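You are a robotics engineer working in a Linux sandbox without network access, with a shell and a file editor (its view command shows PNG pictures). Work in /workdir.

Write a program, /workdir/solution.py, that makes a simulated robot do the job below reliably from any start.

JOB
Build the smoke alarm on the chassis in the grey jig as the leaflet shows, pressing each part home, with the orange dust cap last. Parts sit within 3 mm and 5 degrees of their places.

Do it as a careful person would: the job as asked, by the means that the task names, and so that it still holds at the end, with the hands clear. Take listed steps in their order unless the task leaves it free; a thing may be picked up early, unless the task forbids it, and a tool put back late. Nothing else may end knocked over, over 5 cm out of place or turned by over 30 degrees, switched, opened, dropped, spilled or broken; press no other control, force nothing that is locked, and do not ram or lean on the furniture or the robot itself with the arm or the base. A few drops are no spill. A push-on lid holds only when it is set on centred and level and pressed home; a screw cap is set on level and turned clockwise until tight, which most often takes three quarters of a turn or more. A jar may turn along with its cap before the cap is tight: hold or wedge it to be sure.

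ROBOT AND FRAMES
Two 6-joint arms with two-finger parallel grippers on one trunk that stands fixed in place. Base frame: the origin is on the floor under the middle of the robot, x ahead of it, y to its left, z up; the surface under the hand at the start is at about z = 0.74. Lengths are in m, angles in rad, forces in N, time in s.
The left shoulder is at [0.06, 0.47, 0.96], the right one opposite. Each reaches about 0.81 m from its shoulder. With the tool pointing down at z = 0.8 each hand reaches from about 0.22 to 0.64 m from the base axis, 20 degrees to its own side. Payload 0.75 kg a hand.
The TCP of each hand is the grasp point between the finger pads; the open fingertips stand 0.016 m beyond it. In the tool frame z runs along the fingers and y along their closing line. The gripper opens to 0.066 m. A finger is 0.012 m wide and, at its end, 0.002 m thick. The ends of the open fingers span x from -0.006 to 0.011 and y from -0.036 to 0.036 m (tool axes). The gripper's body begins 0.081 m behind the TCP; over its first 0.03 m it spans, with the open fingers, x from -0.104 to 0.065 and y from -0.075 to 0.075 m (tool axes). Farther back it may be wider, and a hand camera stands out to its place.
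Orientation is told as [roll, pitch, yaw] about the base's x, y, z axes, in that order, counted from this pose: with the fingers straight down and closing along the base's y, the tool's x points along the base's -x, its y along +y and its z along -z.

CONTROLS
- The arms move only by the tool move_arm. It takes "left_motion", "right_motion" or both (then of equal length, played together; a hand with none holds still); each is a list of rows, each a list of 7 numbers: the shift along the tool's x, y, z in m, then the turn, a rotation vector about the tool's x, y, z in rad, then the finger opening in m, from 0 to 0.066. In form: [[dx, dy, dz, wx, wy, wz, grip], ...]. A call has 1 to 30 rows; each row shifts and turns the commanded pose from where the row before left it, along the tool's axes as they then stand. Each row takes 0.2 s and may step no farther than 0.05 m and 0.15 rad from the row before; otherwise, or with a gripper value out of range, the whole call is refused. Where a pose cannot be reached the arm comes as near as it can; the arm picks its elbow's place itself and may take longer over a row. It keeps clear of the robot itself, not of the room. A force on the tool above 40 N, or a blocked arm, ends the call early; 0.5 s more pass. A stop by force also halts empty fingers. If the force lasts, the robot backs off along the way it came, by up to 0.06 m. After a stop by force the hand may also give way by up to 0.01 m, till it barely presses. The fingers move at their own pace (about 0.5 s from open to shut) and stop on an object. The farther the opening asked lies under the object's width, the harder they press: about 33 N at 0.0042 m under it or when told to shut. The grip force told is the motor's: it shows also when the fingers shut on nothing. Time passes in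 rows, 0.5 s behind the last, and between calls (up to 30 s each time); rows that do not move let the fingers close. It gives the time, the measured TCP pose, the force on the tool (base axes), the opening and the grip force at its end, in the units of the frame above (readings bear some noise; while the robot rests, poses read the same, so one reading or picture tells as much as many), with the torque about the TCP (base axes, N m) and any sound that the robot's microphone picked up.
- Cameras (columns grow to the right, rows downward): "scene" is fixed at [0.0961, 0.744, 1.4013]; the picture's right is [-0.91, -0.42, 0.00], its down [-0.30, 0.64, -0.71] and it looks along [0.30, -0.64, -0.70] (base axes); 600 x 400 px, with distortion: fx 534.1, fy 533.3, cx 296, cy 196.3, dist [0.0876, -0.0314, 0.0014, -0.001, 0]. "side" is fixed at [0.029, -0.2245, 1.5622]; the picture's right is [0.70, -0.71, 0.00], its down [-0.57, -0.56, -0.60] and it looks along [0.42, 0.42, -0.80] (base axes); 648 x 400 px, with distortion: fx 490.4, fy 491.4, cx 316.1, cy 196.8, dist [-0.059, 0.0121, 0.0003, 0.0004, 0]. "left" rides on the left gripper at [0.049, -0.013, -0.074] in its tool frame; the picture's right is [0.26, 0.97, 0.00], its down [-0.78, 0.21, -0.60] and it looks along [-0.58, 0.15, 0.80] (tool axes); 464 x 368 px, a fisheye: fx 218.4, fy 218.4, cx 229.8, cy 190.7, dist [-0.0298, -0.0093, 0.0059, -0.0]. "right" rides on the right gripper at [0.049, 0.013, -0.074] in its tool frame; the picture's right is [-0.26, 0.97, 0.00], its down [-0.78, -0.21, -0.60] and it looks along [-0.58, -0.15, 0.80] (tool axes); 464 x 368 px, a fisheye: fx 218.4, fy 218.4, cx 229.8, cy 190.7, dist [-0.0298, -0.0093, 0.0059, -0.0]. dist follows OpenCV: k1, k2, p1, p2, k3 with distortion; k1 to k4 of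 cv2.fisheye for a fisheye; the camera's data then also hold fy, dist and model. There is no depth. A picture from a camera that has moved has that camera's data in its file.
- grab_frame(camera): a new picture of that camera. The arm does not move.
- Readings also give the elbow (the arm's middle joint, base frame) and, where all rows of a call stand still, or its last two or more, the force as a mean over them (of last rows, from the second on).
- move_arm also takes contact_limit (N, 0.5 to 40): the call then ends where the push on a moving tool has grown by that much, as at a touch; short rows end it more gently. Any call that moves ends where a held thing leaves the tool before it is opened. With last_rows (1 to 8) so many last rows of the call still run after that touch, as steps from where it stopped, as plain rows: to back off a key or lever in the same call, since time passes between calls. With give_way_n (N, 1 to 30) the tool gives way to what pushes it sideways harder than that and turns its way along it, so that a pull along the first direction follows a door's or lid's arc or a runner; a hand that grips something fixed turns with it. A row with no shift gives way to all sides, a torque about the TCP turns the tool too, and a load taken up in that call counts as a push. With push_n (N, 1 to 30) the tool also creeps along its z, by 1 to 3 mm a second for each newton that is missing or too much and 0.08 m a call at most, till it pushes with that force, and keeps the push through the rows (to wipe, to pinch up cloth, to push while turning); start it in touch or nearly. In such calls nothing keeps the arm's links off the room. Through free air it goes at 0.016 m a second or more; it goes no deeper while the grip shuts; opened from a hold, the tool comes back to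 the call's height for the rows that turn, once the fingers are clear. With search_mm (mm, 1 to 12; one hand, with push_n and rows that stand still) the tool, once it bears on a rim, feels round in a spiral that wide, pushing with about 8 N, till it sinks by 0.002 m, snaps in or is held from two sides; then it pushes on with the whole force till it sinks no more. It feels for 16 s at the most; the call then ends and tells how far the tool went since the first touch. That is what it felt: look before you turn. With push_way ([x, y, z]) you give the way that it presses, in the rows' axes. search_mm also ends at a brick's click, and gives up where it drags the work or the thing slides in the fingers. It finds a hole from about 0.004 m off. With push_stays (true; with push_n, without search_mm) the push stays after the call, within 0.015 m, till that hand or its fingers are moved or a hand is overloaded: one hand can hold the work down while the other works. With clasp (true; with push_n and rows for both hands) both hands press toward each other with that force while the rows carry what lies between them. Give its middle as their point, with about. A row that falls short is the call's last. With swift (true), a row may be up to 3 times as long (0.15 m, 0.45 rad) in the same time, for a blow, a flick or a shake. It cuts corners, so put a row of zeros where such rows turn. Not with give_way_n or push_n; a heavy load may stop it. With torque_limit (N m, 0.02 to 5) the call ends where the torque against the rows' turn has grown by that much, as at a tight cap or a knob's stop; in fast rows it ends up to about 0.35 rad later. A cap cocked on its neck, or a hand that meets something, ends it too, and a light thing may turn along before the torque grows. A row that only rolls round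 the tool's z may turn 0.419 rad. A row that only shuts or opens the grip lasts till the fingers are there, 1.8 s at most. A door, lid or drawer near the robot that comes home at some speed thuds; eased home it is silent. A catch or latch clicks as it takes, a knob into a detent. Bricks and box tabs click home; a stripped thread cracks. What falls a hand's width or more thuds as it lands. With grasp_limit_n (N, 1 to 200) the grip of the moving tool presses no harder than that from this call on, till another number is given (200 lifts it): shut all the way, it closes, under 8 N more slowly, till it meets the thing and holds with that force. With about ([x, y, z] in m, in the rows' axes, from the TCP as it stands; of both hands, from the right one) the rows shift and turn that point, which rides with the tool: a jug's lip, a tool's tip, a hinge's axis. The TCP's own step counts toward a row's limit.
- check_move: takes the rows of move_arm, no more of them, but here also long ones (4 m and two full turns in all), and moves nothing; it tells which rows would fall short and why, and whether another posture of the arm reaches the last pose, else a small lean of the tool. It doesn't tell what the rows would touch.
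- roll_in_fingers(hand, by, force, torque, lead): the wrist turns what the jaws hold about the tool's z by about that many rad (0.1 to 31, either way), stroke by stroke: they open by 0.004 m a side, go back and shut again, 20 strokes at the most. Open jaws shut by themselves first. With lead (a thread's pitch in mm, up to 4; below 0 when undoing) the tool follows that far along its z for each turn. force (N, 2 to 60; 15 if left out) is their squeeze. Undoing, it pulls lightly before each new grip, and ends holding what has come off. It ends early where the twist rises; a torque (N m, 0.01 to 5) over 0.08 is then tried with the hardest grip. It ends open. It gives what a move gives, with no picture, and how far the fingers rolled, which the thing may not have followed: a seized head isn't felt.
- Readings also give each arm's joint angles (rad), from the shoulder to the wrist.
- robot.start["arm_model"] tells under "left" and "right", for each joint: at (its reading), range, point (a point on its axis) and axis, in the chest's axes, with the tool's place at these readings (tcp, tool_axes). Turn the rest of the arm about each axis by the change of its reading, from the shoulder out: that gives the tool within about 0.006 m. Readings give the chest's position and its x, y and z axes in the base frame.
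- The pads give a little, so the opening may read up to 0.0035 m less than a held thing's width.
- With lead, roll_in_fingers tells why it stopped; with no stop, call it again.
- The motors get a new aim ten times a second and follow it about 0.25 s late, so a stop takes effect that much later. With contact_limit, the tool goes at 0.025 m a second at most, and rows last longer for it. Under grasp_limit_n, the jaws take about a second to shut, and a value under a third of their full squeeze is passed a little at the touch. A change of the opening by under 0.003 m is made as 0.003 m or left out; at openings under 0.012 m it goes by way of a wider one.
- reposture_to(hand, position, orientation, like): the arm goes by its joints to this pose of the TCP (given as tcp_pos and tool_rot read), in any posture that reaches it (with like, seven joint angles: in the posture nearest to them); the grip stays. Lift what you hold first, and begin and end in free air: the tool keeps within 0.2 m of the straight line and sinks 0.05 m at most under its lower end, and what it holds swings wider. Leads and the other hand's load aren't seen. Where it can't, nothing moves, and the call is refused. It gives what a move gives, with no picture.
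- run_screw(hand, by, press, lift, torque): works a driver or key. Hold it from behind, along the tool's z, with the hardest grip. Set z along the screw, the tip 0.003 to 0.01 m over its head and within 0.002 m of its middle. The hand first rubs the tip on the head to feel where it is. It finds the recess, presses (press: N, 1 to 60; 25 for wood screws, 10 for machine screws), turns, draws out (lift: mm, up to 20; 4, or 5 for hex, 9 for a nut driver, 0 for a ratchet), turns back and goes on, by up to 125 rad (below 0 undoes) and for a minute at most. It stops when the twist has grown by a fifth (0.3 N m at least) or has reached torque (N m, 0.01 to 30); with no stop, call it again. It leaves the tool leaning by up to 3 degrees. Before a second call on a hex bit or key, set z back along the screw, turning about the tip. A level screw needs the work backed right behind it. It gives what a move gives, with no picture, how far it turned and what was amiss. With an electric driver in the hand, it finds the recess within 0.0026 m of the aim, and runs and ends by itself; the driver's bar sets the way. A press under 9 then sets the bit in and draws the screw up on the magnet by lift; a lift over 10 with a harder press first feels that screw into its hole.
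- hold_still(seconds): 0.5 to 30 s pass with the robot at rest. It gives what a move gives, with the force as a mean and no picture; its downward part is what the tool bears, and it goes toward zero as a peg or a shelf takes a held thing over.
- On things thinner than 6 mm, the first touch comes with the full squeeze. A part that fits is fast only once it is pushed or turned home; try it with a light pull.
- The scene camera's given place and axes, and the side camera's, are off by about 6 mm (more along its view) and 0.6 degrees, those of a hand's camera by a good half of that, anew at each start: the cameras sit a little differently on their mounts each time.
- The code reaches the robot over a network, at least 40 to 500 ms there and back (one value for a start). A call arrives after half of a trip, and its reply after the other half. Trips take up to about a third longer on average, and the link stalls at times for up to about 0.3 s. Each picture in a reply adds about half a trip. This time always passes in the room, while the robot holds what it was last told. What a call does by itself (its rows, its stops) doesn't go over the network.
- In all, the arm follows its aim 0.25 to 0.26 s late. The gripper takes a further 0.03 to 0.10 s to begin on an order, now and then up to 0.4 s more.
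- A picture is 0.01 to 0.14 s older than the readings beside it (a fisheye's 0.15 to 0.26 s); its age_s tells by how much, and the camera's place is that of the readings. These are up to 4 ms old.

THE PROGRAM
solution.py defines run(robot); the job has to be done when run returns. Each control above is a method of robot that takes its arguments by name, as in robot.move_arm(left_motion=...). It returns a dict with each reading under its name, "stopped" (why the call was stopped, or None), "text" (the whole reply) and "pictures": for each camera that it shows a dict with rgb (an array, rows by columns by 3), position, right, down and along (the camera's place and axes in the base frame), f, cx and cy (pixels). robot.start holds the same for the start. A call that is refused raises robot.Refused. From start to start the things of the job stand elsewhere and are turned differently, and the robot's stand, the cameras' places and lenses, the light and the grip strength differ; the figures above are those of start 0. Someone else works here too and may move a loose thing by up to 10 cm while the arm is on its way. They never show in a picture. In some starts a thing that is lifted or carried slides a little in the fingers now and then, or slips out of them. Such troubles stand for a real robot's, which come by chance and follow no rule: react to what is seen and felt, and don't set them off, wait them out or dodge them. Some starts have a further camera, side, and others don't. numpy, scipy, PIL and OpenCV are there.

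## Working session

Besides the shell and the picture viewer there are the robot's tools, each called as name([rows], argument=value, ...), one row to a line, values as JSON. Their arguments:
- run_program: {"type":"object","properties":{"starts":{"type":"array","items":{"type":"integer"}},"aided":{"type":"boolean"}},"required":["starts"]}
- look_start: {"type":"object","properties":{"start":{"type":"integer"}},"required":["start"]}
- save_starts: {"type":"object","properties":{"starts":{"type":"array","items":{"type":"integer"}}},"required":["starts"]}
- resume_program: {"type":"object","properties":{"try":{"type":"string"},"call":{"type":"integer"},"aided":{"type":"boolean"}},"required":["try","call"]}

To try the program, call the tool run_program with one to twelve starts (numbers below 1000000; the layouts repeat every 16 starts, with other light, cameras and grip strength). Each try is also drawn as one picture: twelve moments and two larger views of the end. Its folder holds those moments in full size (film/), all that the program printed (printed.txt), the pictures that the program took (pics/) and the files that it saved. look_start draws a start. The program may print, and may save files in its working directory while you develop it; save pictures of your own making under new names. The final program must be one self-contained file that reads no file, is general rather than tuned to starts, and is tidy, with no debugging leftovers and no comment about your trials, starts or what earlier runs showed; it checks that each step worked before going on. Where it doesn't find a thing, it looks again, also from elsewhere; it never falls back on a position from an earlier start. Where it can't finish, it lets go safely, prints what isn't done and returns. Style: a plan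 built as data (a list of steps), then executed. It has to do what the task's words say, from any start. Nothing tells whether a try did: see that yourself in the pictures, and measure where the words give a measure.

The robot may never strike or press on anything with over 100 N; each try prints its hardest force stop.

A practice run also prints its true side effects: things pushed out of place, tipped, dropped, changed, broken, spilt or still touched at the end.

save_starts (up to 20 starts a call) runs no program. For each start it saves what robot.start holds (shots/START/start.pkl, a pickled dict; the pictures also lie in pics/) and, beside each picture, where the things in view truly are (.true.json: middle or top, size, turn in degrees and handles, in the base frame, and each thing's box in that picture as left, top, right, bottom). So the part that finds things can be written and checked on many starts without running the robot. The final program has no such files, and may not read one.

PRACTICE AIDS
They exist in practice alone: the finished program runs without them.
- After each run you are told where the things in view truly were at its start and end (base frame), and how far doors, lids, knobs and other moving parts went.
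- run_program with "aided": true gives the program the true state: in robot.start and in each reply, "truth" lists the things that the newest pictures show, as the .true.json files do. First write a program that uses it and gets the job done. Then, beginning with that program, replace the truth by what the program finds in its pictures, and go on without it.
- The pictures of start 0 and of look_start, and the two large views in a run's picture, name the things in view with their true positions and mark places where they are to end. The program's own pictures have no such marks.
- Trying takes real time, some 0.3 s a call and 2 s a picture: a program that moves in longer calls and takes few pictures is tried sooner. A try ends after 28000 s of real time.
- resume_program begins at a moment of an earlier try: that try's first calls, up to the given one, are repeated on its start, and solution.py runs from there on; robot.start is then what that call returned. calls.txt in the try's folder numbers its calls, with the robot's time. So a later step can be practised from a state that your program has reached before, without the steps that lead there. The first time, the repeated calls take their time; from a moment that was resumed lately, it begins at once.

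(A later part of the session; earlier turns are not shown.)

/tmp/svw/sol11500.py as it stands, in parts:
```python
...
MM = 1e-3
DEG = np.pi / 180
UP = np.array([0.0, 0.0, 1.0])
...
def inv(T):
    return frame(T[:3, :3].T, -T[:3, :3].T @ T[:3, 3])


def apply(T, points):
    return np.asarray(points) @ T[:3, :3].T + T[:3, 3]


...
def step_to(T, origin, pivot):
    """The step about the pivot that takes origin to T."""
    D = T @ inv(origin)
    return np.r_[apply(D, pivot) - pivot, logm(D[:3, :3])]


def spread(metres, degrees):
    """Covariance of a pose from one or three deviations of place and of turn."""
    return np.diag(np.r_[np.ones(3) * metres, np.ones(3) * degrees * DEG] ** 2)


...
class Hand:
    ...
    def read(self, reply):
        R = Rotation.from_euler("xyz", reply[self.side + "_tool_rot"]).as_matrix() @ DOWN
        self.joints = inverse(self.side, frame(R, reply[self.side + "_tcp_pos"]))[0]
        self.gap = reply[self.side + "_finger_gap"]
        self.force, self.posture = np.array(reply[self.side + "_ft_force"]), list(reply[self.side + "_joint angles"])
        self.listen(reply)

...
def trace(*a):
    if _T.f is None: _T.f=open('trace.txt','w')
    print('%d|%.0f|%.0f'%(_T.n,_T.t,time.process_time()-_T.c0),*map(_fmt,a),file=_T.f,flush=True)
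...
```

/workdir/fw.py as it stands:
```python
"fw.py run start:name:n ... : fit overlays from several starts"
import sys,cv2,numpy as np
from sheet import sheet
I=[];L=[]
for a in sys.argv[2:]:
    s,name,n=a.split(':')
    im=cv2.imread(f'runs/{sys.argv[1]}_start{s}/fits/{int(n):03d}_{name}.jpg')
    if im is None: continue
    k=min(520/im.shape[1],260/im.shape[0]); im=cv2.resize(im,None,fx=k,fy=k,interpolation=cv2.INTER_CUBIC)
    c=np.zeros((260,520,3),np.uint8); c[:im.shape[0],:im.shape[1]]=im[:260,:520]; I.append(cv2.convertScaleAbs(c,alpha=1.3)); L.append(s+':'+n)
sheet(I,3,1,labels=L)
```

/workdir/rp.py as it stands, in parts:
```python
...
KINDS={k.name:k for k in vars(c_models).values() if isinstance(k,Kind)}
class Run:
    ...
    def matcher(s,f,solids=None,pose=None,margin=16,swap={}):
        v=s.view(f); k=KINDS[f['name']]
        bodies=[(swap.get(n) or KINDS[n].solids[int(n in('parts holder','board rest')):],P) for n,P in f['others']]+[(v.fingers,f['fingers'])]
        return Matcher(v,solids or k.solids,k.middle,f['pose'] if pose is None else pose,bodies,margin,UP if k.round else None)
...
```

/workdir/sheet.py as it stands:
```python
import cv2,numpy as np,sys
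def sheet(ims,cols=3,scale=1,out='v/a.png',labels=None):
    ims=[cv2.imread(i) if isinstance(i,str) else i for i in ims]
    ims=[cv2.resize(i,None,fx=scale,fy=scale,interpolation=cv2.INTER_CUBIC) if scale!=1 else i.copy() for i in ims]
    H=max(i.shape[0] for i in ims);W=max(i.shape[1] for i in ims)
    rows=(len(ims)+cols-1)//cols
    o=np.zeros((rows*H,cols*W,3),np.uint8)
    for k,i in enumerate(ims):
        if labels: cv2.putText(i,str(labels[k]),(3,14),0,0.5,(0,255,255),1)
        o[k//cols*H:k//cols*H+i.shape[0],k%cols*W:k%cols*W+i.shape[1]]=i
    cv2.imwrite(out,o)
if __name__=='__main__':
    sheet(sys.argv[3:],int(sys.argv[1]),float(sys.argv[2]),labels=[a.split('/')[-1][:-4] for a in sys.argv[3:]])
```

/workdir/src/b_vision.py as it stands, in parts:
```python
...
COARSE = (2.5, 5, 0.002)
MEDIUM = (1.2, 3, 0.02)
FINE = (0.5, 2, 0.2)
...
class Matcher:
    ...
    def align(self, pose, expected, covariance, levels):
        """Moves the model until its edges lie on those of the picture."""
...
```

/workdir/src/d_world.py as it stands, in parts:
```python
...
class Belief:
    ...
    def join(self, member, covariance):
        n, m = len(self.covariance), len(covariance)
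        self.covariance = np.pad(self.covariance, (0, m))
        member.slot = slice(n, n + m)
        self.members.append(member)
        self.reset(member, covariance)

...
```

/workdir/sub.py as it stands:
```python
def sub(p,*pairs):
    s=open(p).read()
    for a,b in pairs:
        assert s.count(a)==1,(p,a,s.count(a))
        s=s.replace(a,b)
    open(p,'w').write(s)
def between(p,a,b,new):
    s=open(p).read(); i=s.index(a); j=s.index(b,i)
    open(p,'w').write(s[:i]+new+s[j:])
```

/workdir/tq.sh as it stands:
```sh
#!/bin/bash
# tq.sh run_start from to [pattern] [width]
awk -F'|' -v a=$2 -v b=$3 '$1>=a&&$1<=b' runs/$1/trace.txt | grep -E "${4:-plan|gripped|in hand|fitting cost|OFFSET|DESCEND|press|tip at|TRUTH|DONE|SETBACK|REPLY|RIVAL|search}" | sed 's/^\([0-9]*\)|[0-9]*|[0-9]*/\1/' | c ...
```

View /workdir/v/a.png

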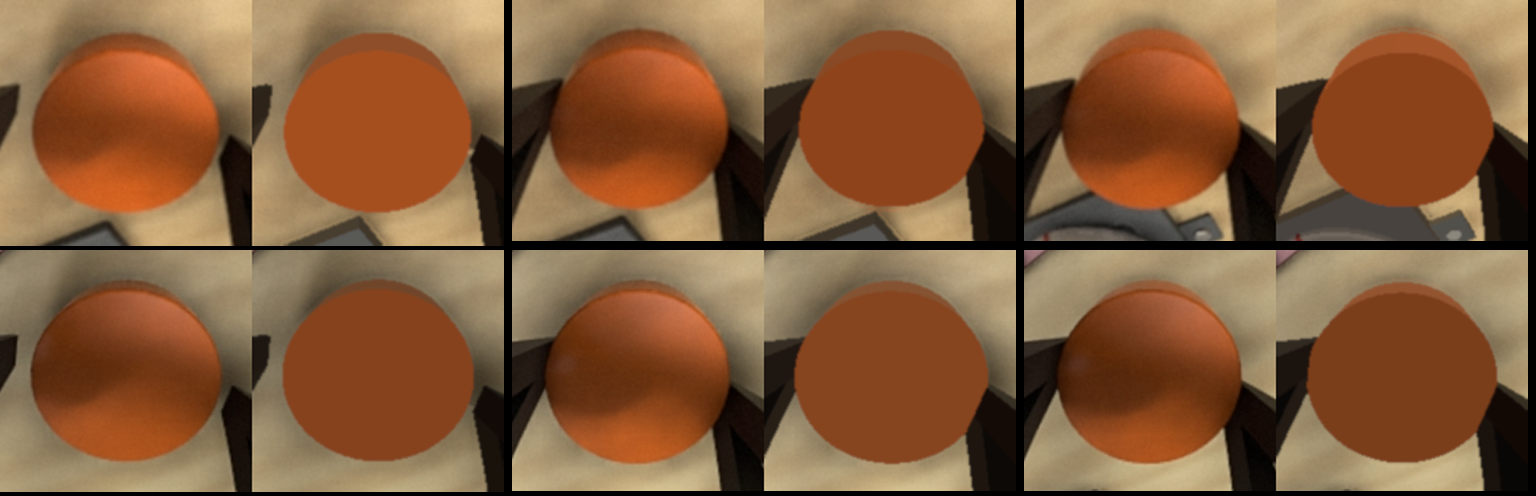

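```bash
cd /workdir && sed -n 62,200p src/b_vision.py; grep -h "gripped 4[0-9]" runs/029_*/trace.txt | cut -d' ' -f3 | tr '\n' ' '
```

```text
class Convex:
    """A convex solid from its corners in mm."""
    polished = False

    def __init__(self, corners, colour):
        corners = np.array(corners, float) * MM
        planes = ConvexHull(corners).equations
        planes = planes[np.unique(planes.round(4) + 0.0, axis=0, return_index=True)[1]]
        self.normals, self.offsets = planes[:, :3].astype(np.float32), -planes[:, 3]
        self.colours = [colour] * len(planes)
        self.points = np.unique(((corners[:, None] + corners) / 2).reshape(-1, 3), axis=0)

    def hits(self, eye, rays):
        gap = (self.offsets - self.normals @ eye).astype(np.float32)
        front = np.flatnonzero(gap < 0)
        if len(front):
            nearness = self.normals @ rays / gap[:, None]
            entry = nearness[front].min(0)
            hit = np.flatnonzero(entry > np.maximum(nearness[gap >= 0].max(0), 0))
            face = front[nearness[:, hit][front].argmin(0)]
            yield hit, 1 / entry[hit], face, self.normals[face].T


class Lathe:
    """A profile of (r, z) in mm turned about z, solid on its left, with one colour a segment."""

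    def __init__(self, profile, colours, at=(0, 0, 0), R=np.eye(3), holes=(), arc=None, polished=False):
        self.polished = polished
        self.profile = np.array(profile, np.float32) * MM
        self.colours = colours if isinstance(colours, list) else [colours] * (len(profile) - 1)
        self.at, self.R, self.holes, self.arc = np.array(at) * MM, R, np.array(holes) * MM, arc
        angles = np.arange(16) * np.pi / 8 if arc is None else np.linspace(-arc, arc, 5)
        ring = [(r * np.cos(a), r * np.sin(a), z) for a in angles for r, z in self.profile]
        self.points = np.unique(np.array(ring) @ R.T + self.at, axis=0)

    def hits(self, eye, rays):
        ex, ey, ez = (self.R.T @ (eye - self.at)).astype(np.float32)
        dx, dy, dz = self.R.T.astype(np.float32) @ rays
        aa, bb, cc = dx * dx + dy * dy, ex * dx + ey * dy, ex * ex + ey * ey
        for face, ((r0, z0), (r1, z1)) in enumerate(zip(self.profile, self.profile[1:])):
            if z0 == z1:
                if (ez - z0) * (r0 - r1) <= 0:
                    continue
                t = (z0 - ez) / dz
                level, low, high = cc + t * (2 * bb + t * aa), min(r0, r1) ** 2, max(r0, r1) ** 2
            else:
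                slope = (r1 - r0) / (z1 - z0)
                e = r0 + slope * (ez - z0)
                a, b = aa - slope * slope * dz * dz, bb - slope * e * dz
                t = (-b - np.sign(z1 - z0) * np.sqrt(b * b - a * (cc - e * e))) / a
                level, low, high = ez + t * dz, min(z0, z1), max(z0, z1)
            hit = np.flatnonzero((t > 0) & (level >= low) & (level <= high))
            t = t[hit]
            x, y = ex + t * dx[hit], ey + t * dy[hit]
            keep = np.abs(np.arctan2(y, x)) < self.arc if self.arc else np.ones(len(hit), bool)
            for hx, hy, radius in self.holes:
                keep &= np.hypot(x - hx, y - hy) > radius
            hit, t, x, y = hit[keep], t[keep], x[keep], y[keep]
            length = np.hypot(r1 - r0, z1 - z0)
            out = (z1 - z0) / length / (np.hypot(x, y) + 1e-9)
            normals = np.stack([x * out, y * out, np.full(len(hit), (r0 - r1) / length)])
            yield hit, t, np.full(len(hit), face), self.R @ normals


class Canvas:
    """Depth, face and shade of solids drawn into a window of a picture."""

    def __init__(self, view, window, fine, under=None):
        self.view, self.window, self.fine = view, window, fine
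        shape = (window[3] - window[1]) * fine, (window[2] - window[0]) * fine
        self.depth = under.depth.copy() if under else np.full(shape, 9, np.float32)
        self.face = under.face.copy() if under else np.zeros(shape, np.int32)
        self.shade = under.shade.copy() if under else np.ones(shape, np.float32)
        self.colours = list(under.colours) if under else [(0, 0, 0)]

    def draw(self, bodies):
        """Bodies are pairs of solids and their pose in the camera's frame."""
        lens, fine, (x0, y0) = self.view.lens, self.fine, self.window[:2]
        index = np.arange(self.depth.size).reshape(self.depth.shape)
        depth, face, shade = self.depth.ravel(), self.face.ravel(), self.shade.ravel()
        for solids, T in bodies:
            back = inv(T)
            light = back[:3, :3] @ self.view.up
            for solid in solids:
                first = len(self.colours)
                self.colours += solid.colours
                box = lens.window(apply(T, solid.points), 2, self.window)
                if box is None:
                    continue
                a, b, c, d = np.array(box) * fine
                rays = back[:3, :3].astype(np.float32) @ lens.rays(fine)[:, b:d, a:c].reshape(3, -1)
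                cells = index[b - y0 * fine:d - y0 * fine, a - x0 * fine:c - x0 * fine].ravel()
                with np.errstate(divide="ignore", invalid="ignore"):
                    for hit, t, faces, normals in solid.hits(back[:3, 3], rays):
                        nearer = t < depth[cells[hit]]
                        at = cells[hit][nearer]
                        depth[at], face[at], normals = t[nearer], first + faces[nearer], normals[:, nearer]
                        shade[at] = np.maximum(0.62 + 0.38 * light @ normals, 0.4)
                        if solid.polished and abs(light[2]) < 0.8:
                            sight = rays[:, hit[nearer]]
                            mirrored = light @ (sight - 2 * normals * (sight * normals).sum(0))
                            shade[at] = np.interp(mirrored, *POLISH)
        return self

    def crop(self, image):
        x0, y0, x1, y1 = self.window
        return image[y0:y1, x0:x1]

    def sample(self, layer):
        return layer[self.fine // 2::self.fine, self.fine // 2::self.fine]

    def soften(self, layer):
        """A finely drawn layer as the lens would show it."""
        if self.fine > 1:
            layer = cv2.resize(layer, None, fx=1 / self.fine, fy=1 / self.fine, interpolation=cv2.INTER_AREA)
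        return blur(layer, SHARPNESS)

    def dyed(self, ground):
        """The faces' colours. A plain number stands for metal that mirrors that share of its surroundings."""
        return np.array([np.multiply(c, ground) if np.isscalar(c) else c for c in self.colours], np.float32)

    def image(self, colours):
        return self.soften(np.take(colours, self.face, axis=0) * self.shade[..., None])

    def light(self, colours):
        return self.soften(np.take(linear(colours), self.face, axis=0) * self.shade[..., None] ** GAMMA)

    def cover(self, first=1):
        return self.soften((self.face >= first).astype(np.float32))


SHARPNESS = 0.7
GAMMA = 2.2
POLISH = (0.65, 0.85), (0.58, 1.07)


def blur(image, sigma):
    return cv2.GaussianBlur(image, (0, 0), sigma)
44.1 49.3 45.5 45.1 44.5 45.2 49.6 44.5 49.9 44.1 44.6 45 44.6 48.8 
```

```bash
cd /workdir && python - <<'E'
from sub import *
sub('src/b_vision.py',('''class Canvas:
    """Depth, face''','''class Squeezed:
    """A solid that is narrower by a share along a level direction, and wider by as much across it."""

    def __init__(self, solid, direction, share):
        across = np.cross(UP, direction)
        stretch = np.eye(3) + share * (np.outer(across, across) - np.outer(direction, direction))
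        self.solid, self.back = solid, np.linalg.inv(stretch).astype(np.float32)
        self.colours, self.polished, self.points = solid.colours, solid.polished, solid.points @ stretch

    def hits(self, eye, rays):
        return self.solid.hits(self.back @ eye, self.back @ rays)


class Canvas:
    """Depth, face'''))
E
cat > t60.py <<'E'
from rp import *
name=sys.argv[1]; K=KINDS[name]
for s in ('43','47','49','54','55','56'):
    R=Run('029_start'+s)
    F=[f for f in R.fits if f['name']==name and f['held']][:3]
    E=F[0]['expected']; d=(inv(E)@F[0]['fingers'])[:3,1]
    for f in F[1:]:
        out=[]
        for eps in eval(sys.argv[2]):
            m=R.matcher(f,solids=[Squeezed(x,d,eps) for x in K.solids],pose=E,margin=24)
            fit=m.align(E,E,spread(4*MM,8),[COARSE,MEDIUM,FINE]); st=step_to(fit.pose,E,apply(E,K.middle)); Rc=f['fingers'][:3,:3].T
            out.append('%.2f z%4.1f t%5.1f'%(fit.edges,(Rc@st[:3])[2]/MM,(Rc@st[3:])[1]/DEG))
        print(s,f['n'],'%.1f'%(f['gap']/MM),' | '.join(out))
E
python t60.py 'dust cap' '(0,0.02,0.035,0.05,0.07)'; python t60.py cover '(0,0.01,0.02,0.03,0.045)'
```

```text
43 315 49.0 0.54 z 1.0 t -8.5 | 0.53 z 0.6 t -4.8 | 0.55 z 0.3 t -1.8 | 0.62 z-0.3 t  1.9 | 0.63 z-1.4 t  6.0
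43 315 49.0 0.54 z 1.0 t -8.5 | 0.53 z 0.6 t -4.8 | 0.55 z 0.3 t -1.8 | 0.62 z-0.3 t  1.9 | 0.63 z-1.4 t  6.0
47 319 50.0 0.81 z 3.1 t -7.7 | 0.85 z 2.3 t -3.3 | 0.88 z 2.0 t -0.8 | 0.85 z 1.3 t  1.3 | 0.80 z-0.4 t  4.9
47 320 50.0 0.71 z 3.4 t-14.4 | 0.68 z 3.5 t-15.6 | 0.86 z 1.8 t -1.7 | 0.84 z 1.5 t -1.8 | 0.71 z 0.4 t  0.9
49 331 49.4 0.88 z 3.2 t-10.1 | 0.87 z 1.8 t -3.6 | 0.89 z 1.1 t -0.2 | 0.85 z 0.3 t  2.1 | 0.83 z-1.1 t  5.5
49 332 49.0 0.75 z 4.4 t-18.2 | 0.74 z 4.0 t-12.3 | 0.91 z 1.3 t -0.3 | 0.84 z 0.8 t  1.4 | 0.74 z-0.7 t  4.8
54 409 49.8 0.58 z 1.8 t -5.5 | 0.79 z 2.6 t -3.1 | 0.82 z 2.4 t -1.2 | 0.78 z 1.7 t  0.6 | 0.72 z 0.2 t  3.6
54 410 49.8 0.76 z 6.1 t-20.1 | 0.74 z 5.5 t-16.0 | 0.90 z 2.6 t -0.8 | 0.86 z 2.2 t  0.9 | 0.72 z 0.9 t  3.8
55 456 49.9 0.91 z 3.6 t -5.7 | 0.93 z 2.8 t -1.9 | 0.92 z 2.7 t  0.4 | 0.90 z 2.3 t  2.4 | 0.86 z 0.5 t  5.6
55 457 49.9 0.65 z 5.0 t-20.3 | 0.88 z 2.6 t -0.4 | 0.91 z 2.6 t  0.8 | 0.84 z 2.2 t  2.1 | 0.77 z 0.9 t 10.4
56 469 48.8 0.89 z 3.5 t -3.7 | 0.92 z 2.8 t -1.7 | 0.92 z 2.3 t -0.2 | 0.92 z 1.6 t  1.3 | 0.92 z 0.7 t  3.3
56 470 48.8 0.86 z 3.5 t -4.2 | 0.89 z 2.8 t -2.0 | 0.89 z 2.2 t -0.3 | 0.87 z 1.5 t  1.2 | 0.86 z 0.6 t  3.2
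43 288 44.1 0.70 z 0.8 t  0.3 | 0.73 z 1.4 t  0.3 | 0.73 z 1.6 t  0.3 | 0.71 z 1.8 t  0.4 | 0.64 z 2.6 t  1.0
43 289 44.1 0.73 z 1.9 t  0.1 | 0.74 z 2.7 t -0.1 | 0.74 z 3.1 t -0.1 | 0.73 z 2.8 t  0.2 | 0.68 z 3.3 t  0.1
47 290 44.8 0.65 z 0.9 t  0.0 | 0.67 z 1.6 t  0.1 | 0.71 z 1.9 t  0.4 | 0.65 z 2.2 t  0.3 | 0.62 z 2.4 t  1.0
47 291 44.8 0.70 z 0.9 t -0.5 | 0.71 z 2.1 t -0.4 | 0.72 z 2.5 t -0.6 | 0.69 z 2.9 t -0.6 | 0.63 z 1.2 t -3.9
49 304 45.2 0.68 z-0.0 t -0.1 | 0.68 z 0.7 t  0.1 | 0.68 z 1.2 t -0.1 | 0.67 z 1.4 t -0.1 | 0.60 z 1.5 t -0.4
49 305 45.0 0.64 z 1.9 t -0.4 | 0.66 z 2.6 t -0.6 | 0.69 z 2.7 t -0.2 | 0.65 z 2.6 t -0.3 | 0.59 z 3.5 t -0.0
54 382 44.2 0.71 z 0.9 t  0.8 | 0.73 z 1.3 t  0.6 | 0.74 z 1.7 t  0.8 | 0.72 z 2.0 t  0.9 | 0.66 z 2.7 t  1.0
54 383 44.2 0.72 z 1.4 t -0.3 | 0.75 z 2.0 t  0.0 | 0.75 z 2.4 t  0.2 | 0.74 z 2.5 t -0.0 | 0.66 z 2.0 t -1.7
55 429 44.1 0.67 z 1.0 t -0.1 | 0.69 z 1.5 t  0.3 | 0.70 z 2.2 t  0.4 | 0.67 z 2.4 t  0.6 | 0.62 z 3.1 t  1.3
55 430 44.1 0.69 z 1.9 t -0.8 | 0.73 z 2.7 t -0.5 | 0.74 z 2.6 t -0.0 | 0.73 z 2.9 t  0.0 | 0.64 z 3.0 t -2.5
56 396 43.5 0.61 z 3.3 t  0.5 | 0.63 z 4.0 t  0.7 | 0.65 z 3.8 t  1.0 | 0.64 z 4.2 t  1.6 | 0.64 z 4.3 t  2.4
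56 397 43.5 0.62 z 6.1 t  0.0 | 0.64 z 6.2 t  0.5 | 0.67 z 5.7 t  0.8 | 0.66 z 5.8 t  1.6 | 0.67 z 4.7 t  3.6
```

```bash
cd /workdir && P='plan|press|tip at|TRUTH|DONE|SETBACK|RIVAL|search|DEPTH|seek|ENDS|recognise smoke|fitting'; for a in "45 195 234" "54 215 252" "55 265 303"; do set -- $a; echo == $1; ./tq.sh 029_start$1 $2 $3 "$P" 140 | head -24; done
```

```text
== 45
195 fitting cost 0.07 lean 4.58
208 press 13 [-3.5 2.8 14.6]
209 DEPTH [1.63 0.75 2.78] False
209 seek 16.25 [2.4 -4.8 8.9] False
210 DEPTH [1.07 1.9 3.37] False
211 fitting cost 0.08 lean 2.43
228 press 13 [3.8 -1 16.2]
229 DEPTH [1.21 -0.2 3.51] False
229 seek 16.25 [-2.9 -1.1 8.6] False
230 DEPTH [1.29 0.52 2.53] False
230 press 20 [2.9 -2 24.9]
231 DEPTH [1.14 1.15 2.42] False
231 press 27 [0.7 -2.2 24.1]
232 DEPTH [0.36 3.08 -1.83] False
233   recognise smoke chamber [[0.79 0.49] [0.8 0.5] [0.49 0.21] [0.43 0.2]]
234 ENDS smoke chamber True [-50.17 70.81] 2
234 TRUTH smoke chamber [520 140 36] 176 0 est-truth [2.1 1.3 -3] z axis [-0.21 -0.93 0.29]
234 plan smoke chamber left cost 14.5 1.8 via [329 93 752.85]
== 54
215 DEPTH [1.89 -2.78 3.28] False
216 fitting cost 0.32 lean 3.82
239 press 13 [-2.6 0.9 16.2]
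240 DEPTH [1.49 0.67 2.95] False
240 seek 16.25 [4.2 -3.7 2.3] False
241 DEPTH [3.69 -1.48 3.26] False
241 press 20 [4.9 -5.9 21.8]
242 DEPTH [3.96 -1.35 2.55] False
242 press 27 [6.9 -7.5 25.5]
243 DEPTH [4.6 -0.5 0.65] False
244   recognise smoke chamber [[0.68 0.38] [0.67 0.38] [0.58 0.29] [0.66 0.42]]
245 ENDS smoke chamber False [219.37 264.5] 2
245 TRUTH smoke chamber [473 90 38] 125 2 est-truth [-5.4 1.2 3.9] z axis [0.25 -0.02 0.97]
245 plan smoke chamber left cost 0.57 0.02 via False
248 SETBACK the fingers missed the smoke chamber 
249   recognise smoke chamber [[0.78 0.48] [0.78 0.46] [0.77 0.56] [0.81 0.55]]
250 ENDS smoke chamber True [-15.93 8.71] 2
250 TRUTH smoke chamber [470 91 36] 127 0 est-truth [1.8 3 10.6] z axis [0.94 0.01 0.35]
250 plan smoke chamber left cost 20.9 0.46 via [377 105 757]
== 55
270 press 13 [-0.1 -2.4 13.5]
271 DEPTH [-0.41 3.55 4.11] False
271 seek 16.25 [-0.8 -0.4 2] False
272 DEPTH [1.81 0.22 3.59] False
273 fitting cost 3.82 lean 25.46
293 press 13 [3.5 -4.3 14.8]
294 DEPTH [-0.04 0.86 3.66] False
294 seek 16.25 [-3.9 -0.4 9.7] False
295 DEPTH [-0.12 -0.94 0.21] False
295 press 20 [5.1 -6.8 20.3]
296 DEPTH [-0.49 0.34 0.27] False
296 press 27 [8.2 -8.2 19.2]
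297 DEPTH [-2.14 8.45 -6.9] False
298   recognise smoke chamber [[0.66 0.34] [0.67 0.35] [0.51 0.28] [0.15 0.06]]
300   recognise smoke chamber [[0.54 0.24] [0.54 0.24] [0.69 0.34] [0.66 0.34]]
301 ENDS smoke chamber False [243.32 250.99] 2
301 TRUTH smoke chamber [470 91 36] -136 0 est-truth [-3.7 4.1 6.7] z axis [0.01 -0.08 1]
301 plan smoke chamber left cost 0.15 0.13 via False
```

```bash
cd /workdir && cat > t61.py <<'E'
"for each insertion: estimated and true offsets before and after each push"
import re,glob,sys,numpy as np
num=lambda s:np.array([float(x) for x in s.split()])
f=lambda v:'['+' '.join('%.1f'%x for x in v)+']'
for d in sorted(glob.glob(sys.argv[1])):
    L=open(d+'/trace.txt').read().split('\n'); cur=None
    for i,l in enumerate(L):
        if 'fitting cost' in l: lean=l.split()[-1]
        if ' DESCEND' in l: cur=[]; 
        if cur is None: continue
        if (' OFFSET' in l or ' DEPTH' in l) and 'truth' in L[i+1]:
            o=num(re.search(r'\[(.*?)\]',l)[1]); t=re.search(r'truth (.*?) \[(.*?)\] (\S+) (\S+) est-truth \[(.*?)\]',L[i+1]); name=t[1]
            s='%s/%s t%s%s'%(f(o),f(o-num(t[5])),t[4],' SNAP' if 'True' in l else '')
            if ' OFFSET' in l: cur=[l.split('|')[0]+' '+s]
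            else: cur.append(s)
        if ' press ' in l and cur: cur.append('P'+l.split()[2])
        if ' seek ' in l and cur: cur.append('S')
        if ' mv ' in l and cur:
            if sys.argv[2] in name: print(d[-2:],'L'+lean.split('.')[0],' '.join(cur))
            cur=None
E
python t61.py 'runs/029_*' chamber | grep -v "^42 L[0-9]* [23][2-9]"
```

```text
42 L23 206 [0.9 -0.6 3.4]/[-0.1 0.7 3.0] t2 P13 [-0.6 2.4 1.8]/[0.2 2.1 2.0] t10 P20 [-0.6 2.6 1.6]/[-0.4 1.5 2.1] t7 P27 [-2.0 9.8 -6.7]/[-0.1 2.2 0.1] t4 SNAP
42 L22 310 [-1.7 0.8 -6.0]/[24.7 70.7 -11.0] t176 P13 [-2.7 4.8 -9.7]/[23.9 74.1 -13.0] t178 P20 [-4.3 8.6 -11.0]/[22.1 78.6 -14.1] t179 P27 [-5.5 12.6 -12.3]/[20.4 82.0 -14.0] t179
43 L2 209 [0.4 -0.9 1.2]/[-0.1 -0.4 1.0] t2 P13 [0.4 -0.9 1.0]/[-0.1 -0.4 1.1] t2 P20 [-0.3 -0.2 0.3]/[-0.1 -0.4 1.0] t1 SNAP
45 L4 208 [0.7 -0.1 3.1]/[2.0 0.0 2.9] t3 P13 [1.6 0.8 2.8]/[2.0 1.1 2.9] t3 S [1.1 1.9 3.4]/[1.7 2.5 2.9] t2
45 L2 228 [0.3 -0.4 3.6]/[0.9 0.0 3.0] t5 P13 [1.2 -0.2 3.5]/[1.0 0.1 3.0] t5 S [1.3 0.5 2.5]/[2.2 0.8 3.0] t2 P20 [1.1 1.1 2.4]/[2.2 1.8 3.0] t2 P27 [0.4 3.1 -1.8]/[1.2 3.1 3.0] t2
45 L7 264 [2.2 -0.3 3.4]/[2.8 -0.1 4.2] t1 P13 [3.3 -0.4 4.2]/[2.8 -0.1 5.2] t2 S [2.7 1.7 2.6]/[3.1 2.8 3.2] t2 P20 [1.9 3.2 2.7]/[2.1 3.0 4.2] t2 P27 [0.9 5.4 -2.0]/[2.2 4.2 3.2] t2
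45 L16 291 [-0.3 -0.6 2.5]/[0.1 -1.2 1.0] t5 P13 [-1.6 1.4 1.3]/[0.1 0.1 0.1] t1 SNAP
46 L33 288 [0.3 0.6 2.9]/[-0.5 -0.9 6.4] t4 P13 [-0.8 -1.2 3.9]/[-0.5 -2.2 6.3] t4 S [1.4 1.6 1.3]/[-0.1 -0.9 4.3] t2 P20 [0.3 -1.6 0.2]/[0.2 -1.4 4.3] t4 SNAP
47 L24 198 [-0.5 0.2 3.9]/[0.0 1.0 4.3] t2 P13 [-0.9 2.8 4.3]/[0.0 2.3 4.4] t6 S [0.3 -0.6 -0.1]/[0.5 0.7 0.3] t1 SNAP
48 L4 206 [0.1 -0.4 1.7]/[0.0 -1.2 1.9] t2 P13 [0.2 -0.1 1.3]/[1.1 -0.2 1.0] t2 P20 [-0.6 0.7 0.3]/[0.2 0.1 -0.1] t0 SNAP
49 L15 212 [0.1 -0.7 1.3]/[0.9 -1.2 0.8] t1 P13 [-0.4 0.1 0.9]/[0.0 0.0 -0.1] t0 SNAP
50 L13 232 [0.4 0.8 1.4]/[-0.2 1.3 0.8] t2 P13 [-0.1 -0.9 1.6]/[0.9 0.1 0.8] t1 P20 [-0.5 -1.6 0.9]/[0.3 -0.1 0.8] t2 SNAP
54 L0 213 [1.6 -0.7 4.3]/[1.6 -1.3 4.2] t3 P13 [1.8 -1.6 4.2]/[1.6 -2.4 4.3] t3 S [1.9 -2.8 3.3]/[1.9 -2.6 3.3] t2
54 L3 239 [0.8 -0.2 3.7]/[0.9 -0.2 4.3] t3 P13 [1.5 0.7 3.0]/[2.1 1.1 3.4] t2 S [3.7 -1.5 3.3]/[3.4 -1.3 4.4] t2 P20 [4.0 -1.4 2.5]/[3.6 -2.2 4.3] t1 P27 [4.6 -0.5 0.7]/[3.7 -1.0 3.4] t1
54 L6 287 [-0.3 0.3 2.4]/[1.1 -0.1 1.5] t1 P13 [-1.7 -0.0 0.3]/[-0.2 -0.3 0.5] t1 SNAP
55 L23 270 [-0.1 0.0 4.3]/[0.4 0.6 4.1] t1 P13 [-0.4 3.5 4.1]/[-0.6 4.0 3.1] t2 S [1.8 0.2 3.6]/[1.7 0.6 4.1] t1
55 L25 293 [0.3 -0.3 3.7]/[0.3 -0.4 3.4] t2 P13 [-0.0 0.9 3.7]/[-0.5 1.9 3.4] t3 S [-0.1 -0.9 0.2]/[0.2 -0.8 1.4] t3 P20 [-0.5 0.3 0.3]/[-0.6 0.4 1.5] t5 P27 [-2.1 8.4 -6.9]/[0.6 0.1 1.5] t4
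55 L8 314 [1.9 -1.5 23.1]/[2.5 0.5 17.5] t6
55 L7 328 [0.8 -0.2 9.1]/[0.7 2.7 4.4] t3
55 L7 343 [-0.9 -1.9 5.3]/[-0.6 0.6 1.4] t2 P13 [-0.8 -1.8 5.2]/[-0.4 -0.3 1.4] t2 S [-1.6 -2.1 3.9]/[-0.6 -0.5 0.4] t1 SNAP
56 L14 304 [1.3 1.2 1.0]/[0.0 0.3 1.6] t1 P13 [1.4 0.6 0.2]/[0.2 1.2 0.7] t0 P20 [0.6 0.1 -0.8]/[0.2 0.0 -0.3] t0 SNAP
```

```bash
cd /workdir && python t61.py 'runs/029_start56' horn; python t61.py 'runs/029_start56' cover; python t61.py 'runs/029_start5[05]' sensor; P='plan|gripped|TRUTH|DONE|SETBACK|RIVAL|search|put down|tip at|REPLY'; echo == 56; ./tq.sh 029_start56 159 282 "$P" 130 | head -40
```

```text
56 L12 280 [-0.0 0.1 1.3]/[-0.5 -0.4 0.3] t1 P13 [-0.1 0.0 1.2]/[0.5 0.6 0.3] t1 P20 [-0.5 -0.3 0.6]/[0.4 -0.4 0.3] t1 SNAP
56 L37 421 [2.0 -1.8 4.8]/[1.0 -1.3 7.4] t1 P8 [2.0 -1.8 6.6]/[0.6 -1.1 8.3] t1 S [8.2 -6.9 3.4]/[4.5 -3.7 4.3] t5
56 L37 457 [2.1 -2.2 5.6]/[1.6 -1.6 6.4] t2 P8 [-0.6 -0.1 1.5]/[-0.1 -0.4 2.4] t2
50 L17 110 [0.4 -1.2 1.6]/[1.0 -1.2 2.4] t2 P13 [1.1 -1.9 3.0]/[0.2 -1.0 3.3] t3 S [0.5 -1.7 -1.4]/[0.5 -0.3 -0.7] t4 SNAP
55 L1 109 [1.4 -1.1 2.1]/[0.6 -2.8 7.5] t1 P13 [4.0 -2.0 0.8]/[1.6 -2.8 4.5] t1 P20 [6.3 -2.9 4.8]/[5.6 -3.6 10.4] t1
55 L2 130 [1.6 0.9 -2.4]/[-0.3 0.3 0.1] t1 P13 [2.4 0.9 -3.0]/[-0.1 0.4 0.0] t1 P20 [2.3 0.9 -2.8]/[0.0 0.4 0.0] t1 P27 [2.4 0.9 -2.9]/[0.1 0.4 0.0] t1
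== 56
159 DONE cell True
159 TRUTH cell [519 -30 31] -92 81 est-truth [1.5 0.4 1] z axis [1 -0.01 0.01]
162 TRUTH horn [326 -135 8] 85 91 est-truth [0 -4.3 0] z axis [-1 0.09 0]
162 plan horn right cost 20.87 0.05 via [449 -291 748]
164 SETBACK the horn is not where it was 
168 TRUTH horn [326 -135 8] 85 91 est-truth [-0.4 -2.5 0] z axis [-1 0.07 -0]
168 plan horn right cost 20.87 0.05 via [449 -291 748]
169 SETBACK the horn is not where it was 
173 TRUTH horn [326 -135 8] 85 91 est-truth [-0.2 -2.6 0] z axis [-1 0.08 -0]
173 plan horn right cost 20.87 0.05 via [449 -291 748]
175 SETBACK the horn is not where it was 
179 TRUTH horn [326 -135 8] 85 91 est-truth [-0.3 -2.2 0] z axis [-1 0.09 -0]
179 plan horn right cost 20.87 0.05 via [449 -291 748]
181 SETBACK the horn is not where it was 
185 TRUTH horn [326 -135 8] 85 91 est-truth [-0.2 -2.3 0] z axis [-1 0.09 -0]
185 plan horn right cost 20.87 0.05 via [449 -291 748]
186 SETBACK the horn is not where it was 
190 TRUTH horn [326 -135 8] 85 91 est-truth [-0.2 -2.4 0] z axis [-1 0.08 -0]
190 plan horn right cost 20.87 0.05 via [449 -291 748]
191 SETBACK the horn is not where it was 
195 TRUTH horn [326 -135 8] 85 91 est-truth [-0.1 -2.5 0] z axis [-1 0.09 -0]
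195 plan horn right cost 20.87 0.05 via [449 -291 748]
196 SETBACK the horn is not where it was 
200 TRUTH horn [326 -135 8] 85 91 est-truth [-0.3 -2.3 0] z axis [-1 0.09 -0]
200 plan horn right cost 20.87 0.05 via [449 -291 748]
201 SETBACK the horn is not where it was 
205 TRUTH horn [326 -135 8] 85 91 est-truth [-0.1 -2.4 -0] z axis [-1 0.09 -0]
205 plan horn right cost 20.87 0.05 via [449 -291 748]
206 SETBACK the horn is not where it was 
210 TRUTH horn [326 -135 8] 85 91 est-truth [-0.2 -2.4 0] z axis [-1 0.09 -0]
210 plan horn right cost 20.88 0.06 via [449 -291 748]
211 SETBACK the horn is not where it was 
215 TRUTH horn [326 -135 8] 85 91 est-truth [-0.2 -2.4 0] z axis [-1 0.08 -0]
215 plan horn right cost 20.88 0.06 via [449 -291 748]
216 SETBACK the horn is not where it was 
220 TRUTH horn [326 -135 8] 85 91 est-truth [-0 -2.4 -0] z axis [-1 0.08 -0]
220 plan horn right cost 20.88 0.06 via [449 -291 748]
221 SETBACK the horn is not where it was 
225 TRUTH horn [326 -135 8] 85 91 est-truth [-0.1 -2.3 0] z axis [-1 0.08 -0]
225 plan horn right cost 20.87 0.05 via [449 -291 748]
```

```bash
cd /workdir && ./tq.sh 029_start56 160 170 'fit ... horn|recog|ENDS' 130; ./tq.sh 029_start50 340 365 'fit ... cover|recog|plan|TRUTH|SETB|search' 130 | head -24; ./tq.sh 029_start55 84 100 'fit .* yellow|truth|TRUTH|plan|gripped|in hand|SLID' 130 | head -30
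```

```text
160   recognise horn [[0.64 0.55] [0.64 0.55] [0.65 0.57] [0.25 0.18]]
161   fit 161 horn  px 11.91 e 0.88 c 0.93 d [0.8 -0.4 4.2] [1 3.6 1.8]
161   fit 160 horn  px 3.64 e 0.73 c 0.86 d [-0.8 -0.1 -0.8] [0.1 -2.6 0]
161   fit 161 horn  px 3.81 e 0.88 c 0.93 d [0.2 -0.2 -0.6] [0.2 0.2 0.5]
162   fit 162 horn  px 4.75 e 0.85 c 0.97 d [-0.7 -0 -0.7] [-0.9 -6.2 1.6]
162 ENDS horn True [-4.62 6.09] 3
163   fit 163 horn  px 8.31 e 0.68 c 0.89 d [-1.4 6.4 -0.1] [0.1 0.2 -1.3]
164   fit 164 horn  px 2.7 e 0.51 c 0.83 d [0.6 0.3 -0.8] [-0 0.1 -1.4]
165   recognise horn [[0.63 0.54] [0.64 0.55] [0.61 0.53] [0.19 0.1]]
165   fit 165 horn  px 2.71 e 0.77 c 0.84 d [1.7 -5.6 -1.8] [-0.5 0.3 1.7]
166   fit 166 horn  px 10.24 e 0.71 c 0.97 d [-1.1 1.5 1.2] [0.3 -6.5 0.1]
166   fit 165 horn  px 3.55 e 0.75 c 0.83 d [0.2 -0.9 -1.5] [-0.9 7.3 -0.9]
166   fit 166 horn  px 3.53 e 0.72 c 0.97 d [-0.8 0.2 -1.5] [0.7 -2.8 -0.3]
167   fit 167 horn  px 4.6 e 0.82 c 0.95 d [-0 0.5 -2.1] [0.1 2.5 0.8]
168   fit 168 horn  px 4.82 e 0.66 c 0.92 d [-0.4 -4.1 -2.1] [-3 -2.1 2.3]
168 ENDS horn True [6.6 6.57] 4
169   fit 169 horn  px 3.14 e 0.52 c 0.86 d [0.3 -0.9 -0.9] [-0.1 0.1 0.3]
170   recognise horn [[0.71 0.6] [0.71 0.6] [0.69 0.59] [0.23 0.12]]
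170   fit 170 horn  px 2.87 e 0.79 c 0.88 d [0.5 -0.8 -1.7] [-0.1 0.1 -0.3]
341 TRUTH test plunger [436 9 33] -56 0 est-truth [0.5 1 12.3] z axis [0 -0 1]
342 TRUTH test plunger [436 9 33] -56 0 est-truth [0.5 1 12.3] z axis [0 -0 1]
343 TRUTH test plunger [436 9 33] -56 0 est-truth [0.5 1 12.3] z axis [0 -0 1]
343 TRUTH test plunger [436 9 33] -56 0 est-truth [0.5 1 -0.1] z axis [0 -0 1]
344   recognise cover [[0.17 0.03] [0.05 0.01] [0.1 0.02]]
345   recognise cover [[0.18 0.03] [0.05 0.01] [0.08 0.01]]
348   recognise cover [[0.87 0.81] [0.87 0.81] [0.66 0.58]]
348   recognise cover [[0.85 0.74] [0.85 0.74] [0.61 0.51]]
348   recognise cover [[0.06 0.02] [0.07 0.01] [0.09 0.02]]
348   recognise cover [[0.04 0.01] [0.06 0.01] [0.04 0.01]]
348   recognise cover [[0.07 0.02] [0.09 0.03] [0.12 0.04]]
348   recognise cover [[0.02 0] [0.04 0.01] [0.02 0]]
348   recognise cover [[0.02 0] [0.08 0.02] [0.04 0.01]]
348   recognise cover [[0.15 0.02] [0.17 0.03] [0.21 0.04]]
348   recognise cover [[0.17 0.03] [0.16 0.03] [0.09 0.02]]
348   recognise cover [[0.04 0.01] [0.03 0.01] [0.08 0.02]]
348   recognise cover [[0.04 0.01] [0.01 0] [0.04 0.01]]
348 search cover [[0.66 [523 171 748]] [0.6 [523 171 748]]]
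349   recognise cover [[0.8 0.73] [0.8 0.73] [0.59 0.53]]
350   fit 350 cover  px 3.74 e 0.81 c 0.79 d [-0.2 -0.6 -0.6] [0.1 -1.1 0.1]
350 TRUTH cover [520 172 24] -172 0 est-truth [2 -0.1 0.5] z axis [0 -0 1]
350 plan cover left cost 1.95 0.43 via False
351   fit 351 cover  px 2.76 e 0.68 c 0.52 d [-0.1 -0.4 -1] [0.8 -0.3 -0]
351 SETBACK the cover is not where it was 
84   fit 84 yellow sensor  px 13.71 e 0.96 c 0.75 d [-0.4 -0.6 1.2] [3.8 0.2 -2.5]
84   fit 83 yellow sensor  px 3 e 0.92 c 0.97 d [-0.1 0.2 -1.7] [-2 2.9 0.3]
84   fit 84 yellow sensor  px 3.21 e 0.96 c 0.89 d [-0.3 -0.2 -0.5] [2.3 0.8 -1.7]
84 TRUTH yellow sensor [315 317 4] 23 90 est-truth [0.3 1.3 0.1] z axis [0.38 -0.93 -0]
84 plan yellow sensor left cost 14.8 2.9 via [269 213 748]
85   fit 85 yellow sensor  px 3.24 e 0.92 c 0.94 d [-0.4 0.7 -2.9] [-0.3 -0.2 0.6]
86   fit 86 yellow sensor  px 2.38 e 0.93 c 0.95 d [-0.1 0.5 -2.2] [-0.4 -0.1 0.6]
87   fit 87 yellow sensor  px 2.4 e 0.92 c 0.93 d [-0 1 -2.8] [-0.4 -0.1 0.2]
87 gripped 10.9 hand in part [-0.61 -0.47 11.41] [-1.1 1.07 0.33] lean 41.14
88   fit 88 yellow sensor held px 2.3 e 0.9 c 0.84 d [-0 0.6 -1.3] [-1.6 -1.2 0.2]
89   fit 89 yellow sensor held px 3.19 e 0.91 c 0.89 d [0.1 0.5 -1.7] [-2.3 -1.9 0.1]
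89 in hand [1.34 0.03 0.7] [-0.74 0.01 -0.67] 10.9
89   truth yellow sensor [317 315 34] 23 90 est-truth [0.3 1.6 -0.2] z axis [0.4 -0.92 0.02]
90   fit 90 yellow sensor held px 4.46 e 0.95 c 0.97 d [-0.5 3.2 -1] [-1 0.8 -0.5]
90 SLID? 0.41 0.95
91   fit 91 yellow sensor  px 6.73 e 0.95 c 0.98 d [-0.1 -0.1 -2.2] [-1.3 -0.1 -0.7]
92   fit 92 yellow sensor  px 13.35 e 0.95 c 0.97 d [0.8 -1.8 -2] [2.7 3.2 -1]
92   fit 91 yellow sensor  px 3.05 e 0.94 c 0.97 d [-0.3 0.2 -1] [-3.5 -1.7 0.7]
92   fit 92 yellow sensor  px 3.22 e 0.95 c 0.96 d [0.2 -1.1 -2] [1.1 2 -1]
92 TRUTH yellow sensor [272 208 12] 179 0 est-truth [-0.2 0.1 -4] z axis [0 -0 1]
92 plan yellow sensor left cost 0.09 0.03 via False
93   fit 93 yellow sensor  px 2.97 e 0.95 c 0.98 d [0.3 0 0.8] [0.2 0.2 -0]
94   fit 94 yellow sensor  px 2.38 e 0.89 c 0.96 d [0.4 0.2 0.8] [0.1 0.2 0.4]
95   fit 95 yellow sensor  px 2.49 e 0.9 c 0.96 d [-0.2 0.3 1.4] [0.3 0.1 0.5]
95 gripped 10.9 hand in part [-0.56 -1.28 6.97] [0.56 0.48 0.53] lean 0.73
96   fit 96 yellow sensor held px 2.36 e 0.86 c 0.91 d [0.5 0.1 1.9] [0.2 0.7 -0.3]
97   fit 97 yellow sensor held px 3.29 e 0.85 c 0.79 d [-0.1 0.9 2.6] [-1.6 1.8 0.6]
97 in hand [0.05 0.42 -4.23] [0.02 0.01 -1] 10.9
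97   truth yellow sensor [272 206 43] 180 0 est-truth [0.6 -0.2 -3.4] z axis [0.01 0.02 1]
98   truth yellow sensor [459 89 55] -90 1 est-truth [1.3 2 -3.4] z axis [0.01 0 1]
```

```bash
cd /workdir && python fw.py 029 56:horn:163 56:horn:164 56:horn:169 50:cover:350 50:cover:351 55:sensor:92 55:sensor:95 55:sensor:96 55:sensor:97; ./tq.sh 029_start55 90 131 'rest|SLID|in hand|REPLY|SETB|put down|truth' 130 | awk 'NR<9 || !/truth/' | head -24
```

```text
90 SLID? 0.41 0.95
92 rest yellow sensor [0.73] 2.36 [-0.62 -0.73 0]
92 TRUTH yellow sensor [272 208 12] 179 0 est-truth [-0.2 0.1 -4] z axis [0 -0 1]
97 in hand [0.05 0.42 -4.23] [0.02 0.01 -1] 10.9
97   truth yellow sensor [272 206 43] 180 0 est-truth [0.6 -0.2 -3.4] z axis [0.01 0.02 1]
98   truth yellow sensor [459 89 55] -90 1 est-truth [1.3 2 -3.4] z axis [0.01 0 1]
98 SLID? 0.56 0.9
99   truth yellow sensor [464 89 49] -90 1 est-truth [1.1 1.8 -3.5] z axis [-0 0 1]
112 in hand [0.45 0.46 -4.99] [0.03 0 -1] 10.9
113 SLID? 0.31 0.91
```

View /workdir/v/a.png

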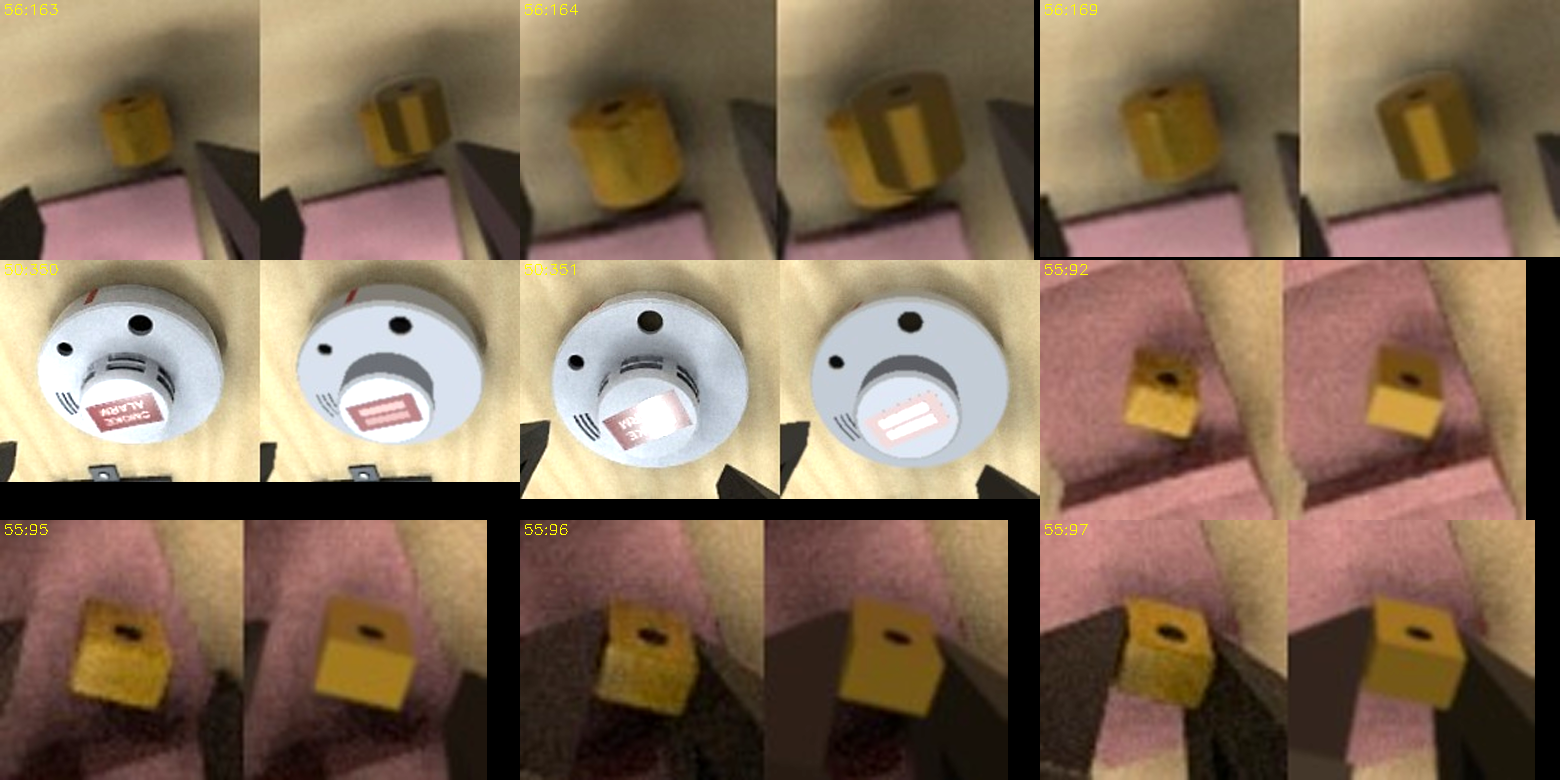

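```bash
cd /workdir && grep -H "SETBACK" runs/029_*/trace.txt | grep -v "start42\|start44" | sed 's/runs.029_start//; s/.trace.txt//; s/|[0-9]*|[0-9]* SETBACK//' | awk -F: '{k=$1 substr($0,index($0," ")); if(!(k in c)) {o[++n]=k; f[k]=$2+0}; c[k]++} END{for(i=1;i<=n;i++) print f[o[i]], c[o[i]], o[i]}' | cut -c1-160; grep -h "fixture" runs/029_*/trace.txt | cut -d' ' -f2- | cut -c1-70 | paste - - | column -t | head -14; grep -il "force" runs/029_start55/calls.txt; grep -n -i "stop" runs/029_start55/calls.txt | head -5 | cut -c1-200
```

```text
87 1 43 the blue emitter is not where it was 
188 1 46 the cell has turned in the fingers 
358 7 46 the insect screen was not found 
63 1 48 the fingers missed the yellow sensor 
53 1 50 the fingers missed the yellow sensor 
77 1 50 the yellow sensor has turned in the fingers 
285 1 50 the light pipe is not where it was 
351 20 50 the cover is not where it was 
248 1 54 the fingers missed the smoke chamber 
65 2 55 a hand did not get where it was sent 
140 1 55 the blue emitter is not where it was 
158 1 55 stopped in row 2 (left hand): the force on the tool passed its limit at 40 N (the readings are from after the stop); the commanded pose is now the meas
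219 1 55 the horn cannot go in as it is held 
224 1 55 the horn is not where it was 
164 15 56 the horn is not where it was 
424 1 56 the cover has turned in the fingers bash: column: command not found
```

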